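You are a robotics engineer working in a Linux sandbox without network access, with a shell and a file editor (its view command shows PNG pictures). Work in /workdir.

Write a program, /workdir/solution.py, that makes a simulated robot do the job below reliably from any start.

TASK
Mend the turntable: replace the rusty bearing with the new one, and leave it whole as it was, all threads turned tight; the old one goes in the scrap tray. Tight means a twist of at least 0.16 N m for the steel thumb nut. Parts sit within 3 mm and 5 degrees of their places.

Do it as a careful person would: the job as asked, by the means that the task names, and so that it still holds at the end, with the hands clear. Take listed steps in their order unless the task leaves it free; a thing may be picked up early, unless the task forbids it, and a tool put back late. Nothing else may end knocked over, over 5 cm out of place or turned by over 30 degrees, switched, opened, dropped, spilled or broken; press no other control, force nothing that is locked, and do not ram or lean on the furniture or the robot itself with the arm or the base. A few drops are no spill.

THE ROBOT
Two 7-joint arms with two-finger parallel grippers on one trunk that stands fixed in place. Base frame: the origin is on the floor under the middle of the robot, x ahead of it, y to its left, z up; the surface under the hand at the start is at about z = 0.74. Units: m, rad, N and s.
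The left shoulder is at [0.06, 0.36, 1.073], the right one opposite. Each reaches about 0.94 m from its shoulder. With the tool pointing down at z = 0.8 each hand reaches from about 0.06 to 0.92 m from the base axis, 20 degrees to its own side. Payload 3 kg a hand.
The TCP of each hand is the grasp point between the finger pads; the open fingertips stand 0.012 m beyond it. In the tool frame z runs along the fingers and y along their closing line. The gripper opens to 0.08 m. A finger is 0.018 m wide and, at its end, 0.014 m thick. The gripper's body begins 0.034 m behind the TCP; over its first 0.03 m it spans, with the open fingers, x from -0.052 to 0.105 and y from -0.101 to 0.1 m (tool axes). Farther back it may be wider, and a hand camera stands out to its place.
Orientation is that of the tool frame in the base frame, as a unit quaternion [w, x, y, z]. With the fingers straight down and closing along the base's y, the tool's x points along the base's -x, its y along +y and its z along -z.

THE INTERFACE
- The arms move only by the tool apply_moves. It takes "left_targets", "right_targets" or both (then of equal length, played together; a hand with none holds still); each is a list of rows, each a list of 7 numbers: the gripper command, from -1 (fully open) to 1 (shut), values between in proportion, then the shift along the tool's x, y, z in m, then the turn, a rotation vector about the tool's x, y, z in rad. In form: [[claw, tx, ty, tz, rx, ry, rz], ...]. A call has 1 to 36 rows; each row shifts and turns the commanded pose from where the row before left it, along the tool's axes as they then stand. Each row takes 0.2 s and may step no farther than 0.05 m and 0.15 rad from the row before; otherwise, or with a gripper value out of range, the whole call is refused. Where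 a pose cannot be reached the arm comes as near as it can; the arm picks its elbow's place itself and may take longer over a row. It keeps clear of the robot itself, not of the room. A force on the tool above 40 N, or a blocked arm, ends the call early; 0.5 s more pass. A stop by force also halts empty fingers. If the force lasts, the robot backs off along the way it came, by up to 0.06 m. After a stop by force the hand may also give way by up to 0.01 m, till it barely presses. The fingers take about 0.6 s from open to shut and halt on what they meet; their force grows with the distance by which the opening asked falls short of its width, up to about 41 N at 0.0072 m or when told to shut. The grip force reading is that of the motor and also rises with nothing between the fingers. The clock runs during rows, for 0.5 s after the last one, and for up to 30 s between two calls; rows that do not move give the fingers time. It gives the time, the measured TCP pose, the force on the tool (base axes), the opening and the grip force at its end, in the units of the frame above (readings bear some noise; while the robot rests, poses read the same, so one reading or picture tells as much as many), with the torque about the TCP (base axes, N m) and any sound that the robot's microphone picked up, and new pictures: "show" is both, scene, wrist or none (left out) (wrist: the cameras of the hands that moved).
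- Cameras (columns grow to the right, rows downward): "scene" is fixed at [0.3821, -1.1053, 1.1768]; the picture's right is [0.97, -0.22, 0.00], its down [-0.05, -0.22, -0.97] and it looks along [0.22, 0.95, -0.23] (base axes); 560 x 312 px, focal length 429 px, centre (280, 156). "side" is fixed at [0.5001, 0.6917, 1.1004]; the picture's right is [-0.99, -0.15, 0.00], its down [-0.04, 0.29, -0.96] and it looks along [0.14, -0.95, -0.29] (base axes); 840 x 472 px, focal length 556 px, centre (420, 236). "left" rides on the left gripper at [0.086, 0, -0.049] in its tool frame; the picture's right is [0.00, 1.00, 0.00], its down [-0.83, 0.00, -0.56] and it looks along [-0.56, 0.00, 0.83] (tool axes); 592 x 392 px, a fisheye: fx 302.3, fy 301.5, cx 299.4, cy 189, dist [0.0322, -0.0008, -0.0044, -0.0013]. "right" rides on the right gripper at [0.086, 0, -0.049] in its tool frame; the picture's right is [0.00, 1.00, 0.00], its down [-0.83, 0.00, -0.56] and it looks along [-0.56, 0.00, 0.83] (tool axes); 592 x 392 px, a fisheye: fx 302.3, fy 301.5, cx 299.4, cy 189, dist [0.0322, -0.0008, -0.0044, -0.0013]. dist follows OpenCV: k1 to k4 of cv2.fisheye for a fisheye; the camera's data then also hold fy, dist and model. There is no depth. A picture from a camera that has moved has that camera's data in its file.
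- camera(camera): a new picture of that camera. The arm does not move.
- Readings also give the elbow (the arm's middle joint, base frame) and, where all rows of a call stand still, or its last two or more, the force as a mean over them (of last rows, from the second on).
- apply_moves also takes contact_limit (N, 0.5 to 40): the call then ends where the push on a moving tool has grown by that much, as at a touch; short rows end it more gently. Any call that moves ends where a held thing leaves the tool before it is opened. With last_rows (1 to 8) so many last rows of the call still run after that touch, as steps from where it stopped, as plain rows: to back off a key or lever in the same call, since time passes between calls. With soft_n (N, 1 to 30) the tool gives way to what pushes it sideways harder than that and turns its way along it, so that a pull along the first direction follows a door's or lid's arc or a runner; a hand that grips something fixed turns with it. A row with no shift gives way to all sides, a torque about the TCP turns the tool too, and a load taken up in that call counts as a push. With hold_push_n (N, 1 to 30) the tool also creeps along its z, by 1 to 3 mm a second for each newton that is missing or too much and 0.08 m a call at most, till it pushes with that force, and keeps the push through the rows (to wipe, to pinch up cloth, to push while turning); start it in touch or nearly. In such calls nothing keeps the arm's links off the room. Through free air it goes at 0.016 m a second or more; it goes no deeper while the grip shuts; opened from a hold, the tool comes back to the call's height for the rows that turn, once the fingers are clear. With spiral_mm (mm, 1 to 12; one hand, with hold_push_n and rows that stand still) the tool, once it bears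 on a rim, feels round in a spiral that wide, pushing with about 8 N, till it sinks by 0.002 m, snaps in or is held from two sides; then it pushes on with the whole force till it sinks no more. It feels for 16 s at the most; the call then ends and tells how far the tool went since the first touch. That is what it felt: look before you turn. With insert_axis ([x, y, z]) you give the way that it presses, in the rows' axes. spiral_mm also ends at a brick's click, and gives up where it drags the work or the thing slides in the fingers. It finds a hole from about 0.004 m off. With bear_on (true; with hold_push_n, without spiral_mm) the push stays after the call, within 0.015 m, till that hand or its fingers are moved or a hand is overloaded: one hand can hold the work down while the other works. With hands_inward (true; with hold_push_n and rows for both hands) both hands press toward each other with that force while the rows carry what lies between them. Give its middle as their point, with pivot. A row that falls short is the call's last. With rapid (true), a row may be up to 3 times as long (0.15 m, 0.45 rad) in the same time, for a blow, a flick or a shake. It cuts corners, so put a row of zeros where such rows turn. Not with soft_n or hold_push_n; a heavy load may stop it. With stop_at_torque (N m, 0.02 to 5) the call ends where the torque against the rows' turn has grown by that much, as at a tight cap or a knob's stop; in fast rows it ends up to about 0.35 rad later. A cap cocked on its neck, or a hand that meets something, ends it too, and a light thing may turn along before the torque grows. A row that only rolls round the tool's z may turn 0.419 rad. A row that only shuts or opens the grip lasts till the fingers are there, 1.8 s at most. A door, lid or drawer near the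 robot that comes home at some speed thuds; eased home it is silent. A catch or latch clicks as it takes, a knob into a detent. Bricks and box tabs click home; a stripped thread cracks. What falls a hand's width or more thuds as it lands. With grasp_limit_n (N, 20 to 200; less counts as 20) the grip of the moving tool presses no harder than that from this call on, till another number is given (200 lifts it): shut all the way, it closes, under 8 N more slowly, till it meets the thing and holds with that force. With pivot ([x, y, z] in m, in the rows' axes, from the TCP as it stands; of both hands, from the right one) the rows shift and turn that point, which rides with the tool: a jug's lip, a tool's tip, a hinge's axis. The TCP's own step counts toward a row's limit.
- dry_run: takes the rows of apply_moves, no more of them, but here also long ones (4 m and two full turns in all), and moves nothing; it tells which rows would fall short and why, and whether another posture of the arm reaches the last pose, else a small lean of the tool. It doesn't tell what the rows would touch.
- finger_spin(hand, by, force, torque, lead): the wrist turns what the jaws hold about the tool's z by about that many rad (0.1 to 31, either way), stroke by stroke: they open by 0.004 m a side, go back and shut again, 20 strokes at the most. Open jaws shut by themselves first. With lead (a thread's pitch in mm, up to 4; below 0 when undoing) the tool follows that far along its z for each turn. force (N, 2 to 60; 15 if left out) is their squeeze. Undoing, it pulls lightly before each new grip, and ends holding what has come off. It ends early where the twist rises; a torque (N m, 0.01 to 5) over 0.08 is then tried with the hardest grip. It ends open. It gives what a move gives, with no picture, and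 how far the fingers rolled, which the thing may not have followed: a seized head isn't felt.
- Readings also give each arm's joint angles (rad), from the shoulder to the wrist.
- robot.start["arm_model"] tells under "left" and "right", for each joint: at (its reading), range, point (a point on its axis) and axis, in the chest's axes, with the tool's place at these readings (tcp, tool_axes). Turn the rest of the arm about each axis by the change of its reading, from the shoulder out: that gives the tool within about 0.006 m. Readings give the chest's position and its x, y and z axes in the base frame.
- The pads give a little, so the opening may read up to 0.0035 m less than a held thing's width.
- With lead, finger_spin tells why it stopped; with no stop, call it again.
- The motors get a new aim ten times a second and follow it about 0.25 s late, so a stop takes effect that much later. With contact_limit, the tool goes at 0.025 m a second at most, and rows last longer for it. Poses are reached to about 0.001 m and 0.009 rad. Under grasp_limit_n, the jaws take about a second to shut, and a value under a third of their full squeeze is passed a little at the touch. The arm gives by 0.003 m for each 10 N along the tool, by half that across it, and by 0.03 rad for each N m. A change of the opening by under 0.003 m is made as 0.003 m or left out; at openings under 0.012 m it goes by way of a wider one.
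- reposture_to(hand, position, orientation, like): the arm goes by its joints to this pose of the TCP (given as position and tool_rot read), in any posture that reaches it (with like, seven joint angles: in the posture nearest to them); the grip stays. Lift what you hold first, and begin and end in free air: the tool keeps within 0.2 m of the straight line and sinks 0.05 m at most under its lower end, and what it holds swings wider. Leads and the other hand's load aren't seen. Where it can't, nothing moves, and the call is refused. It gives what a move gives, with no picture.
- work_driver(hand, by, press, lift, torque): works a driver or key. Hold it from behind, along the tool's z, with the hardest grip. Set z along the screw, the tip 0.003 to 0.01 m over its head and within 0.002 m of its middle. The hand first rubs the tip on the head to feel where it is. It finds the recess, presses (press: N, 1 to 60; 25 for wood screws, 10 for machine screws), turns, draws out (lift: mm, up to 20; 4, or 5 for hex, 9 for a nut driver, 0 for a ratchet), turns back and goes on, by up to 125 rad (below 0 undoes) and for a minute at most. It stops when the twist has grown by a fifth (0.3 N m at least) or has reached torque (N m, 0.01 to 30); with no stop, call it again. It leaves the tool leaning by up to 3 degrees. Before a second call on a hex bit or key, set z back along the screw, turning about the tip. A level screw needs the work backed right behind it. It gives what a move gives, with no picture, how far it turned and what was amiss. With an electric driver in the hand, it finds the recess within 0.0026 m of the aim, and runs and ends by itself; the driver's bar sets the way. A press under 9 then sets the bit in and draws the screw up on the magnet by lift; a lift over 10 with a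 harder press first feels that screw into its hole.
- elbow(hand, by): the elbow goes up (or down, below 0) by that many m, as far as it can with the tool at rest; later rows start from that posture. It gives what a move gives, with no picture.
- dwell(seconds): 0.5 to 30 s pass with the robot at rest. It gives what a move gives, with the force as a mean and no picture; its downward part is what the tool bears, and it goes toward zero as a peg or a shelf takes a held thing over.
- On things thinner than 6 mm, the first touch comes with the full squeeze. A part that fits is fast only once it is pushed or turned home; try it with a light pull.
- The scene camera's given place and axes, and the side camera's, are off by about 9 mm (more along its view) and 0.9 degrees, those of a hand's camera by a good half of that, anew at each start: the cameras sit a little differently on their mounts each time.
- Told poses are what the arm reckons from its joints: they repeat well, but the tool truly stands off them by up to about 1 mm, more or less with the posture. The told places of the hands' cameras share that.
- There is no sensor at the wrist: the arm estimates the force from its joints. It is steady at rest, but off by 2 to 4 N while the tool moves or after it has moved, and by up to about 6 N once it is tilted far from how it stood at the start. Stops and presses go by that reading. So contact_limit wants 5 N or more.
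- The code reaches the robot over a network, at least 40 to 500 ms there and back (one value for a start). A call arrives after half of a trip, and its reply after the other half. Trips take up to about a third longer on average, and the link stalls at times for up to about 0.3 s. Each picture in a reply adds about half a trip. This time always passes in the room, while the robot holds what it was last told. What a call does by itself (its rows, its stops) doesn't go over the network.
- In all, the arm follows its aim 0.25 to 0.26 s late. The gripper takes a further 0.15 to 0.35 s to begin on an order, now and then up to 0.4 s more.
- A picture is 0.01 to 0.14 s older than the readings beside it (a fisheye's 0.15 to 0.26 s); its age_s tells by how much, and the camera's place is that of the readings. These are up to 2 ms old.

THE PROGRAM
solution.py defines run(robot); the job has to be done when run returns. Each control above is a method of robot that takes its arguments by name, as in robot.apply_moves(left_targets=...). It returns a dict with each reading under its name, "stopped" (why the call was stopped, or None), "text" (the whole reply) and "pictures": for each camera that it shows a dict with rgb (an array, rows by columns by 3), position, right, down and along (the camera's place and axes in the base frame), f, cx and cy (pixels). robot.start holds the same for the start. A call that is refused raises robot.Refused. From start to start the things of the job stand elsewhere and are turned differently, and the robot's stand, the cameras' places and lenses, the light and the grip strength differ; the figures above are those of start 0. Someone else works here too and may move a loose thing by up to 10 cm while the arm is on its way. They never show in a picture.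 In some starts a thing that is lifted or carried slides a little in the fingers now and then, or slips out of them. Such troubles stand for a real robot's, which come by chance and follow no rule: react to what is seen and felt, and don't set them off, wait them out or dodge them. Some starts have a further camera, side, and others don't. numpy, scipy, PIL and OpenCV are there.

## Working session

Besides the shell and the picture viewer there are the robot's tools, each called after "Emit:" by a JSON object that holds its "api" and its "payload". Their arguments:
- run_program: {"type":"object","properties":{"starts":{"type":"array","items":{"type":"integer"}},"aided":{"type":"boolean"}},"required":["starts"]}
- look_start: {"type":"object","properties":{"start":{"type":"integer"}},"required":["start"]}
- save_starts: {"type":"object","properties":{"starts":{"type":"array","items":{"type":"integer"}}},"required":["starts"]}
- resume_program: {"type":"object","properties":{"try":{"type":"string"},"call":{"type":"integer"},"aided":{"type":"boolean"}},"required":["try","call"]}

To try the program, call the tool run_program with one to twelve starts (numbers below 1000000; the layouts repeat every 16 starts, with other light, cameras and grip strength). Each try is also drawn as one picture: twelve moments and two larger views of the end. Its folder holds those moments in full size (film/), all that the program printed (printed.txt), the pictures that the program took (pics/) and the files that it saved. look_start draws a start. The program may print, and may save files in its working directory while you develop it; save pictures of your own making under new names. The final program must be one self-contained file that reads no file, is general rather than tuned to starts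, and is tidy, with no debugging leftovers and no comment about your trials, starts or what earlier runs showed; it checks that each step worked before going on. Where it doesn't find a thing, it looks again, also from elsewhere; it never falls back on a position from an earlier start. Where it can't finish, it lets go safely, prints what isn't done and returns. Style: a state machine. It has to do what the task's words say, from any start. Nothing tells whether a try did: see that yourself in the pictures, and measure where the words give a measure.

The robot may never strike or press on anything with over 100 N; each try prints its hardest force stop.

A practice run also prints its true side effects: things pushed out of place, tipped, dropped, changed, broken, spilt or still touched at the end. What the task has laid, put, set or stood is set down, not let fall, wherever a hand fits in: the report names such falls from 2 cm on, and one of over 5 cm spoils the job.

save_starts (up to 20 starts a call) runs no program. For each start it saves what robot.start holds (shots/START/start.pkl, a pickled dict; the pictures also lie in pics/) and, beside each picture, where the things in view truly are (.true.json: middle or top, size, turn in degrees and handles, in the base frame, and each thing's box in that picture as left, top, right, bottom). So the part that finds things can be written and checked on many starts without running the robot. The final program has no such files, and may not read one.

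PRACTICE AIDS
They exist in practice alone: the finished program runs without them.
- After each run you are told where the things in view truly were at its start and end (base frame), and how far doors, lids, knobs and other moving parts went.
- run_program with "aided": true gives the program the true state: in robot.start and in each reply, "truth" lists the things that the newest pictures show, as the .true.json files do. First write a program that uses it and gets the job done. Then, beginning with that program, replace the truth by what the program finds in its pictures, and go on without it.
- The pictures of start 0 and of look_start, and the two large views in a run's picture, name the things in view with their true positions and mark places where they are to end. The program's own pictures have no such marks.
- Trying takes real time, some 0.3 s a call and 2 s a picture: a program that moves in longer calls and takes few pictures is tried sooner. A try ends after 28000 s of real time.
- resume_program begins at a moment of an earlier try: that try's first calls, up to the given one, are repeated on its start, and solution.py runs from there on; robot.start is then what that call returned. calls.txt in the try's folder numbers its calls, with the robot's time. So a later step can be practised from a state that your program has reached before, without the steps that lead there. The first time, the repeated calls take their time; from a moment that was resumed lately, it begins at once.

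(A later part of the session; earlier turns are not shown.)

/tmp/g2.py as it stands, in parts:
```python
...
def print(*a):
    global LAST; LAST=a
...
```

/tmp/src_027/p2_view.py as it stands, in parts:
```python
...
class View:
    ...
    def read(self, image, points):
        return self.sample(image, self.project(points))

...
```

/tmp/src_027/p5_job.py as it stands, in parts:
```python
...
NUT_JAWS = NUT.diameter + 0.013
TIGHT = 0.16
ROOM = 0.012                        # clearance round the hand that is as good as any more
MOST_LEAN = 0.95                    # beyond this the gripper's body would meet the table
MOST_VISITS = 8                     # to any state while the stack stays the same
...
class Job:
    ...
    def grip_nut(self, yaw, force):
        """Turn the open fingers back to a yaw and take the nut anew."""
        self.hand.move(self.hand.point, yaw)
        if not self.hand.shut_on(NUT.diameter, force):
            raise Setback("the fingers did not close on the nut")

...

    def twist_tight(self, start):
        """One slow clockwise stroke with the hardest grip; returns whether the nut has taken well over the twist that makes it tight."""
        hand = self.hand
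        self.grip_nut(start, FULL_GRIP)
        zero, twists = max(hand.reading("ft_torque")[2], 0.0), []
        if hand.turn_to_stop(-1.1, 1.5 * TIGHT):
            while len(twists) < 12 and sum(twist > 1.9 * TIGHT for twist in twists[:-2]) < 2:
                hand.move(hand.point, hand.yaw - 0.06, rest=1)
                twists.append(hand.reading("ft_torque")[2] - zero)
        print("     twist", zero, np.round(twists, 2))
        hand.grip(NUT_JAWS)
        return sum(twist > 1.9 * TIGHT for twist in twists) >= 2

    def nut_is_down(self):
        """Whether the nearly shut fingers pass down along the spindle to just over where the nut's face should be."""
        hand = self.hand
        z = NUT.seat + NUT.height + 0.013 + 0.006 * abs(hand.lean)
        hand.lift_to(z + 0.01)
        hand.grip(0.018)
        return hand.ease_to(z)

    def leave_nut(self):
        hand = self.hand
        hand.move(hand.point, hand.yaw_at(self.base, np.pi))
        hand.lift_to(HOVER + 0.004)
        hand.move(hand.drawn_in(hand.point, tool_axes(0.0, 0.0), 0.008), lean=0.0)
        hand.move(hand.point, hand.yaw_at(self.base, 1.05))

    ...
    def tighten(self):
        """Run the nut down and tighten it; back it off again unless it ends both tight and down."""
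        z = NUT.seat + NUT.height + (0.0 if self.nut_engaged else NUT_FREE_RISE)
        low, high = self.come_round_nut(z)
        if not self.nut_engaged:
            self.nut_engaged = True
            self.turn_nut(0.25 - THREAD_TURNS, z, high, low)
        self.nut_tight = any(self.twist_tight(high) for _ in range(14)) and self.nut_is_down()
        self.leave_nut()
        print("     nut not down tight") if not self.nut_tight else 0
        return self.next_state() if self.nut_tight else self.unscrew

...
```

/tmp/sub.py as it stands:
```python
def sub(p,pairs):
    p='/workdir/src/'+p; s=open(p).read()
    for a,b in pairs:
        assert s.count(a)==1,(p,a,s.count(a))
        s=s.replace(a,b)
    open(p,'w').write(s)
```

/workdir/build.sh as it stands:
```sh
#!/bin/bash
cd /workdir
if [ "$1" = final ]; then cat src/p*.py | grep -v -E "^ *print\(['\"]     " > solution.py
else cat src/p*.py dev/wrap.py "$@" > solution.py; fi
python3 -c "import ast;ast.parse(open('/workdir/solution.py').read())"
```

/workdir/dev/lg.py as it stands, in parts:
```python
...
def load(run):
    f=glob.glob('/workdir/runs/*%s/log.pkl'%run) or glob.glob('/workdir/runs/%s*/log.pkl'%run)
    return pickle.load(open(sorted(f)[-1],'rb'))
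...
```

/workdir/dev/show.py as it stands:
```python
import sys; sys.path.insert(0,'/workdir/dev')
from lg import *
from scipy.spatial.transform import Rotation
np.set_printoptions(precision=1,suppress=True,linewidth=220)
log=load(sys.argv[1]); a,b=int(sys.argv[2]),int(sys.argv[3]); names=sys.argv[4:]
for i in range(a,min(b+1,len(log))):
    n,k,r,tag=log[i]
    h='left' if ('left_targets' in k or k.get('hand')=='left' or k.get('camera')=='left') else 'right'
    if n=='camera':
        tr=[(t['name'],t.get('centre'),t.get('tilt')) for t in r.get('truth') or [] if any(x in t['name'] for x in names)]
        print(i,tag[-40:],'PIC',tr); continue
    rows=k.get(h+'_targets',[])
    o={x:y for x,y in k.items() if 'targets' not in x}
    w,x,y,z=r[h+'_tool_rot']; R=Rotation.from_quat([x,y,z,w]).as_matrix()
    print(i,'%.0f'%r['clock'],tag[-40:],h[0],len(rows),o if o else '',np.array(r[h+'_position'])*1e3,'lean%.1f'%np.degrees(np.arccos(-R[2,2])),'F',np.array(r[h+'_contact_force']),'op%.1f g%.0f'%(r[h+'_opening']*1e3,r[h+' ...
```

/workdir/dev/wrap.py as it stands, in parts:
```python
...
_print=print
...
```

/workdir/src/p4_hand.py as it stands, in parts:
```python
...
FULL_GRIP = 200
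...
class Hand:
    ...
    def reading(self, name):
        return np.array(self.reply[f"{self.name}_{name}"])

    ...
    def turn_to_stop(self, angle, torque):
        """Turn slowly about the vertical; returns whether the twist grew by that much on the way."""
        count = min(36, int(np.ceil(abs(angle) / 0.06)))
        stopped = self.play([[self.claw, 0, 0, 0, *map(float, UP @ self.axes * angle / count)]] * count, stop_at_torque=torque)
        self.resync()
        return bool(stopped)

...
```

View /workdir/v/a.png

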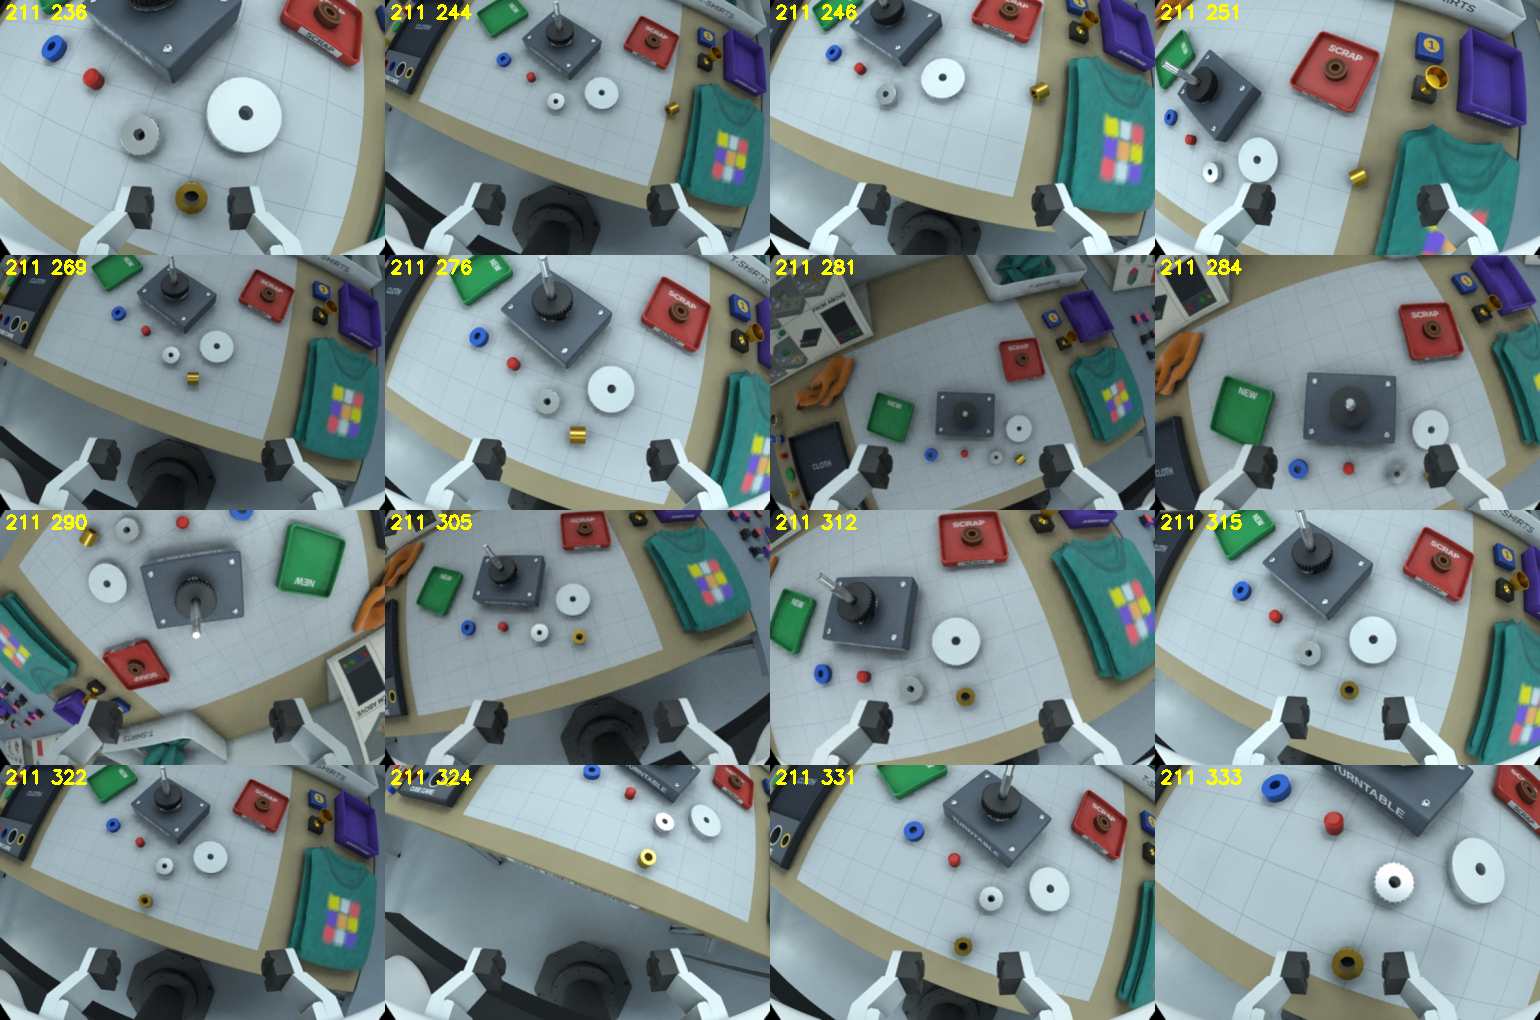

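```bash
cd /workdir; python3 dev/show.py 028_start115 40 50 "thumb" | cut -c1-170; python3 dev/show.py 028_start115 288 314 "thumb" | cut -c1-170
cat > dev/e14.py <<'E'

def run(robot):
    h='left'
    def nut():
        r=robot.camera(camera='scene'); t=[t for t in r['truth'] if 'thumb' in t['name']] or [t for t in robot.camera(camera=h)['truth'] if 'thumb' in t['name']]
        return t[0]['yaw'] if t else None
    _print('start',nut())
    for f in (4,8,12,16,20,25,30,35,45):
        r=robot.finger_spin(hand=h,by=-0.6,force=f,torque=0.05)
        _print(f,nut(),r['text'].split('\n')[-1][:110])
E
./build.sh dev/e14.py
```

```text
40 62 unscrew/come_round_nut/move/play l 3  [586.7  99.6 895.6] lean0.2 F [-0.7  0.2  1.6] op41.8 g0 
41 63 unscrew/come_round_nut/move/play l 1  [586.5  99.7 895.5] lean0.3 F [-0.2  0.6  1.6] op41.8 g0 
42 65 nd_nut/ease_to/feel_to/lift_to/move/play l 9 {'contact_limit': 8} [586.6  99.4 854.4] lean0.3 F [0.2 0.4 1.6] op41.8 g0 
43 67 unscrew/turn_nut/grip_nut/move/play l 9  [586.8  98.  855. ] lean0.2 F [-1.  0.  1.] op41.8 g0 
44 69 crew/turn_nut/grip_nut/shut_on/grip/play l 1 {'grasp_limit_n': 200} [587.7  99.8 854.5] lean0.2 F [1.5 2.6 1. ] op27.8 g36 
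45 72 unscrew/turn_nut/move/play l 12  [587.3  99.4 855.5] lean0.1 F [-1.4  1.5  2.9] op27.7 g36 
46 73 unscrew/turn_nut/grip/play l 1  [587.1  99.6 854.4] lean0.1 F [-1.   0.8  0.7] op41.8 g0 
47 76 unscrew/turn_nut/grip_nut/move/play l 12  [587.   99.1 855.3] lean0.3 F [-0.8  0.9  2.1] op41.8 g0 
48 78 crew/turn_nut/grip_nut/shut_on/grip/play l 1 {'grasp_limit_n': 25} [587.6  99.9 854.3] lean0.3 F [1.2 3.1 1.9] op27.8 g24 
49 81 unscrew/turn_nut/move/play l 12  [587.5  99.7 855.2] lean0.1 F [1.5 4.7 1.8] op27.8 g24 
50 82 unscrew/turn_nut/grip/play l 1  [587.   98.9 855.4] lean0.1 F [-0.2  1.7  1.9] op41.9 g0 
288 460 tighten/turn_nut/grip_nut/move/play l 13  [587.7  99.9 856.8] lean0.2 F [-1.7  0.8  0.7] op42.0 g0 
289 462 hten/turn_nut/grip_nut/shut_on/grip/play l 1 {'grasp_limit_n': 25} [587.2  99.4 856.8] lean0.3 F [ 1.2 -0.7  0.9] op28.3 g21 
290 466 tighten/turn_nut/move/play l 13  [587.6  99.6 856. ] lean0.3 F [4.4 1.8 2.8] op28.3 g22 
291 467 tighten/turn_nut/grip/play l 1  [587.5  99.5 855.9] lean0.3 F [0.2 1.3 0.9] op42.2 g0 
292 470 tighten/turn_nut/grip_nut/move/play l 13  [586.8  99.4 855.1] lean0.2 F [-0.4  1.4  1.2] op42.2 g0 
293 472 hten/turn_nut/grip_nut/shut_on/grip/play l 1 {'grasp_limit_n': 25} [587.1  99.1 855.3] lean0.2 F [ 2.  -0.2  1.4] op28.4 g24 
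294 475 tighten/turn_nut/move/play l 13  [587.8  99.6 854.4] lean0.2 F [2.8 2.1 2.1] op28.6 g24 
295 476 tighten/turn_nut/grip/play l 1  [587.7  99.5 854.4] lean0.2 F [-1.1  0.7  1. ] op42.5 g0 
296 480 <genexpr>/twist_tight/grip_nut/move/play l 13  [587.   99.9 853.8] lean0.2 F [-0.8  1.   1.9] op42.5 g0 
297 481 >/twist_tight/grip_nut/shut_on/grip/play l 1 {'grasp_limit_n': 200} [587.3  99.8 853.6] lean0.2 F [2.1 0.6 1.7] op28.6 g36 
298 486 /<genexpr>/twist_tight/turn_to_stop/play l 19 {'stop_at_torque': 0.24} [587.4  99.9 853.4] lean0.2 F [-0.8  1.2  0.8] op28.6 g36 
299 488 tighten/<genexpr>/twist_tight/grip/play l 1  [587.4  99.9 853.4] lean0.2 F [-0.8  1.1  0.7] op42.5 g0 
300 490 <genexpr>/twist_tight/grip_nut/move/play l 9  [586.5  99.4 853.9] lean0.2 F [-0.5  1.   0.9] op42.5 g0 
301 492 >/twist_tight/grip_nut/shut_on/grip/play l 1 {'grasp_limit_n': 200} [587.3  99.2 854.1] lean0.2 F [1.  0.4 0.5] op28.3 g36 
302 493 /<genexpr>/twist_tight/turn_to_stop/play l 19 {'stop_at_torque': 0.24} [587.2  99.1 854.1] lean0.2 F [-1.2  2.   0.4] op28.3 g36 stopped in row 5 (left hand): the
303 494 tighten/<genexpr>/twist_tight/move/play l 2  [587.1  99.1 854.1] lean0.1 F [-0.9  1.3  0.4] op28.3 g36 
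304 495 tighten/<genexpr>/twist_tight/move/play l 2  [587.1  99.2 854.1] lean0.1 F [-0.2  1.   0.2] op28.3 g36 
305 496 tighten/<genexpr>/twist_tight/move/play l 2  [587.1  99.2 854.1] lean0.1 F [-0.6  1.2  0.7] op28.3 g36 
306 497 tighten/<genexpr>/twist_tight/move/play l 2  [587.1  99.3 854. ] lean0.1 F [-0.5  1.7  0.8] op28.3 g36 
307 498 tighten/<genexpr>/twist_tight/move/play l 2  [587.1  99.3 854.1] lean0.1 F [-0.2  0.5  0.9] op28.4 g36 
308 499 tighten/<genexpr>/twist_tight/move/play l 2  [587.   99.3 854.1] lean0.1 F [-0.5  1.   0.8] op28.4 g36 
309 500 tighten/<genexpr>/twist_tight/grip/play l 1  [587.   99.3 854.1] lean0.1 F [-0.4  1.   0.8] op42.4 g0 
310 501 tighten/nut_is_down/lift_to/move/play l 1  [586.9  99.6 876.7] lean0.1 F [-0.2  0.3  0.6] op42.4 g0 
311 502 tighten/nut_is_down/grip/play l 1  [586.8  99.6 877. ] lean0.1 F [-0.3  0.2  0.7] op18.4 g0 
312 503 s_down/ease_to/feel_to/lift_to/move/play l 2 {'contact_limit': 8} [587.1  99.4 867.1] lean0.1 F [0. 1. 2.] op18.4 g0 
313 506 tighten/leave_nut/move/play l 10  [587.1  99.1 867.3] lean0.4 F [0.1 0.6 0.8] op18.4 g0 
314 507 tighten/leave_nut/lift_to/move/play l 1  [587.2  99.4 896.1] lean0.4 F [-0.9  0.8  0. ] op18.4 g0 
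```

Emit:
{"api": "resume_program", "payload": {"try": "028_start115", "call": 309, "aided": true}}

```text
start 115: the program ran to its end; ended at 612 s after 19 calls; force stops 0; side effects: none; picture: runs/031_start115/film.png
truly, at the start (base frame, m): turntable base middle [0.588, 0.1, 0.802], turned -112.0 degrees; new bearing middle [0.634, 0.263, 0.75], turned -125.0 degrees; black index disc middle [0.588, 0.1, 0.791], turned -112.0 degrees; brass sleeve middle [0.588, 0.1, 0.807], turned -112.0 degrees; white platter middle [0.588, 0.1, 0.822], turned -112.0 degrees; blue collar middle [0.588, 0.1, 0.833], turned -112.0 degrees; steel thumb nut middle [0.588, 0.1, 0.847], turned -112.0 degrees; red dust cap middle [0.588, 0.1, 0.863], turned -112.0 degrees; rusty bearing middle [0.588, 0.1, 0.778], turned -112.0 degrees; turn scrap top [0.662, -0.065, 0.744], turned -101.0 degrees; folded teal t-shirt middle [0.505, -0.264, 0.771], turned -89.0 degrees; trophy middle [0.665, -0.19, 0.766], turned -90.0 degrees; folded teal t-shirt middle [0.515, -0.26, 0.75], turned -91.0 degrees; medal middle [0.735, -0.19, 0.749], turned -86.0 degrees; gift box middle [0.715, -0.3, 0.76], turned -90.0 degrees; scrap tray middle [0.662, -0.065, 0.748], turned -101.0 degrees
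truly, at the end (base frame, m): turntable base middle [0.587, 0.1, 0.802], turned -112.0 degrees; new bearing middle [0.588, 0.1, 0.778], turned -141.0 degrees; black index disc middle [0.588, 0.1, 0.791], turned -110.0 degrees; brass sleeve middle [0.587, 0.1, 0.807], turned -114.0 degrees; white platter middle [0.588, 0.1, 0.822], turned -111.0 degrees; blue collar middle [0.588, 0.1, 0.833], turned -113.0 degrees; steel thumb nut middle [0.587, 0.1, 0.847], turned 148.0 degrees; red dust cap middle [0.508, 0.13, 0.748], turned -141.0 degrees; rusty bearing middle [0.663, -0.065, 0.75], turned -106.0 degrees; turn scrap top [0.662, -0.066, 0.744], turned -101.0 degrees; spares tray middle [0.634, 0.263, 0.748], turned -125.0 degrees; scrap tray middle [0.662, -0.066, 0.748], turned -101.0 degrees; trophy middle [0.665, -0.19, 0.766], turned -90.0 degrees; medal middle [0.735, -0.19, 0.749], turned -86.0 degrees; folded teal t-shirt middle [0.515, -0.26, 0.75], turned -91.0 degrees; folded teal t-shirt middle [0.505, -0.264, 0.771], turned -89.0 degrees
start 139.0
4 139.0 stopped: the twist at the wrist rose to the torque asked for
8 139.0 stopped: the twist at the wrist rose to the torque asked for
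12 139.0 stopped: the twist at the wrist rose to the torque asked for
16 139.0 stopped: the twist at the wrist rose to the torque asked for
20 139.0 stopped: the twist at the wrist rose to the torque asked for
25 139.0 stopped: the twist at the wrist rose to the torque asked for
30 143.0 stopped: the twist at the wrist rose to the torque asked for
35 147.0 stopped: the twist at the wrist rose to the torque asked for
45 148.0 stopped: the twist at the wrist rose to the torque asked for
```

Emit:
{"api": "resume_program", "payload": {"try": "028_start115", "call": 42, "aided": true}}

```text
start 115: the program ran to its end; ended at 176 s after 19 calls; force stops 0; side effects: none; picture: runs/032_start115/film.png
truly, at the start (base frame, m): turntable base middle [0.588, 0.1, 0.802], turned -112.0 degrees; new bearing middle [0.634, 0.263, 0.75], turned -125.0 degrees; black index disc middle [0.588, 0.1, 0.791], turned -112.0 degrees; brass sleeve middle [0.588, 0.1, 0.807], turned -112.0 degrees; white platter middle [0.588, 0.1, 0.822], turned -112.0 degrees; blue collar middle [0.588, 0.1, 0.833], turned -112.0 degrees; steel thumb nut middle [0.588, 0.1, 0.847], turned -112.0 degrees; red dust cap middle [0.588, 0.1, 0.863], turned -112.0 degrees; rusty bearing middle [0.588, 0.1, 0.778], turned -112.0 degrees; turn scrap top [0.662, -0.065, 0.744], turned -101.0 degrees; folded teal t-shirt middle [0.505, -0.264, 0.771], turned -89.0 degrees; trophy middle [0.665, -0.19, 0.766], turned -90.0 degrees; folded teal t-shirt middle [0.515, -0.26, 0.75], turned -91.0 degrees; medal middle [0.735, -0.19, 0.749], turned -86.0 degrees; gift box middle [0.715, -0.3, 0.76], turned -90.0 degrees; scrap tray middle [0.662, -0.065, 0.748], turned -101.0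 degrees
truly, at the end (base frame, m): turntable base middle [0.588, 0.1, 0.802], turned -112.0 degrees; new bearing middle [0.634, 0.263, 0.75], turned -125.0 degrees; black index disc middle [0.587, 0.1, 0.791], turned -112.0 degrees; brass sleeve middle [0.587, 0.1, 0.807], turned -112.0 degrees; white platter middle [0.587, 0.1, 0.822], turned -112.0 degrees; blue collar middle [0.587, 0.1, 0.833], turned -112.0 degrees; steel thumb nut middle [0.588, 0.1, 0.847], turned -101.0 degrees; red dust cap middle [0.508, 0.13, 0.748], turned -141.0 degrees; rusty bearing middle [0.587, 0.1, 0.778], turned -112.0 degrees; turn scrap top [0.662, -0.065, 0.744], turned -101.0 degrees; spares tray middle [0.634, 0.263, 0.748], turned -125.0 degrees; scrap tray middle [0.662, -0.065, 0.748], turned -101.0 degrees; trophy middle [0.665, -0.19, 0.766], turned -90.0 degrees; medal middle [0.735, -0.19, 0.749], turned -86.0 degrees; folded teal t-shirt middle [0.515, -0.26, 0.75], turned -91.0 degrees; folded teal t-shirt middle [0.505, -0.264, 0.771], turned -89.0 degrees
start -112.0
4 -112.0 stopped: the twist at the wrist rose to the torque asked for
8 -112.0 stopped: the twist at the wrist rose to the torque asked for
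12 -112.0 stopped: the twist at the wrist rose to the torque asked for
16 -112.0 stopped: the twist at the wrist rose to the torque asked for
20 -112.0 stopped: the twist at the wrist rose to the torque asked for
25 -112.0 stopped: the twist at the wrist rose to the torque asked for
30 -104.0 stopped: the twist at the wrist rose to the torque asked for
35 -103.0 stopped: the twist at the wrist rose to the torque asked for
45 -101.0 stopped: the twist at the wrist rose to the torque asked for
```

```bash
cd /workdir; python3 - <<'E'
exec(open('/tmp/sub.py').read())
sub('p5_job.py',[("""TIGHT = 0.16
""","""TIGHT = 0.16
SURELY_TIGHT = 1.9 * TIGHT          # a reading that leaves room for the error of the arm's estimate
"""),
('''    def twist_tight(self, start):
        """One slow clockwise stroke with the hardest grip; returns whether the nut has taken well over the twist that makes it tight."""
        hand = self.hand
        self.grip_nut(start, FULL_GRIP)
        zero, twists = max(hand.reading("ft_torque")[2], 0.0), []
        if hand.turn_to_stop(-1.1, 1.5 * TIGHT):
            while len(twists) < 12 and sum(twist > 1.9 * TIGHT for twist in twists[:-2]) < 2:
''','''    def twist_nut(self, start):
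        """One slow clockwise stroke with the hardest grip; returns the twist that the nut has taken in at least two readings."""
        hand = self.hand
        self.grip_nut(start, FULL_GRIP)
        zero, twists = max(hand.reading("ft_torque")[2], 0.0), [0.0, 0.0]
        if hand.turn_to_stop(-1.1, 1.5 * TIGHT):
            while len(twists) < 14 and sum(twist > SURELY_TIGHT for twist in twists[:-2]) < 2:
'''),
("""        return sum(twist > 1.9 * TIGHT for twist in twists) >= 2
""","""        return sorted(twists)[-2]
"""),
("""        self.nut_tight = any(self.twist_tight(high) for _ in range(14)) and self.nut_is_down()
        self.leave_nut()
        print("     nut not down tight") if not self.nut_tight else 0
""","""        for _ in range(14):
            twist = self.twist_nut(high)
            if twist > SURELY_TIGHT:
                break
        self.nut_tight = twist > SURELY_TIGHT and self.nut_is_down()
        print(f"The nut has taken {twist:.2f} N m and is {'' if self.nut_tight else 'not '}down tight.")
        self.leave_nut()
""")])
E
sed -i "s/^SEED=.*/SEED=3; MAXDROPS=2; MAXCALLS=760; CHANCE={'steel thumb nut':0.3,'red dust cap':0.15,'else':0.035}/" dev/e12.py; ./build.sh dev/e12.py; python3 - <<'E'
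import pickle,glob,numpy as np
o=[]
for f in sorted(glob.glob('/workdir/runs/0[12]*/log.pkl')):
    log=pickle.load(open(f,'rb'))
    g=[max(r.get('left_grasp_force',0),r.get('right_grasp_force',0)) for n,k,r,t in log[:60] if k.get('grasp_limit_n')==200]
    if g: o.append(round(max(g)))
print(sorted(o))
E
```

```text
[28, 33, 33, 33, 33, 34, 34, 35, 35, 35, 35, 35, 36, 36, 36, 36, 36, 36, 36, 36, 37, 37, 37, 37, 37, 38, 38, 38, 38, 39, 39, 39, 39, 39, 39, 39, 39, 40, 40, 40, 40, 40, 41, 41, 41, 41, 41, 41, 41, 41, 41, 42, 42, 42, 42, 42, 42, 42, 42, 42, 42, 43, 44, 44, 44, 44, 44, 44, 44, 44, 45, 46, 46, 46, 46, 47]
```

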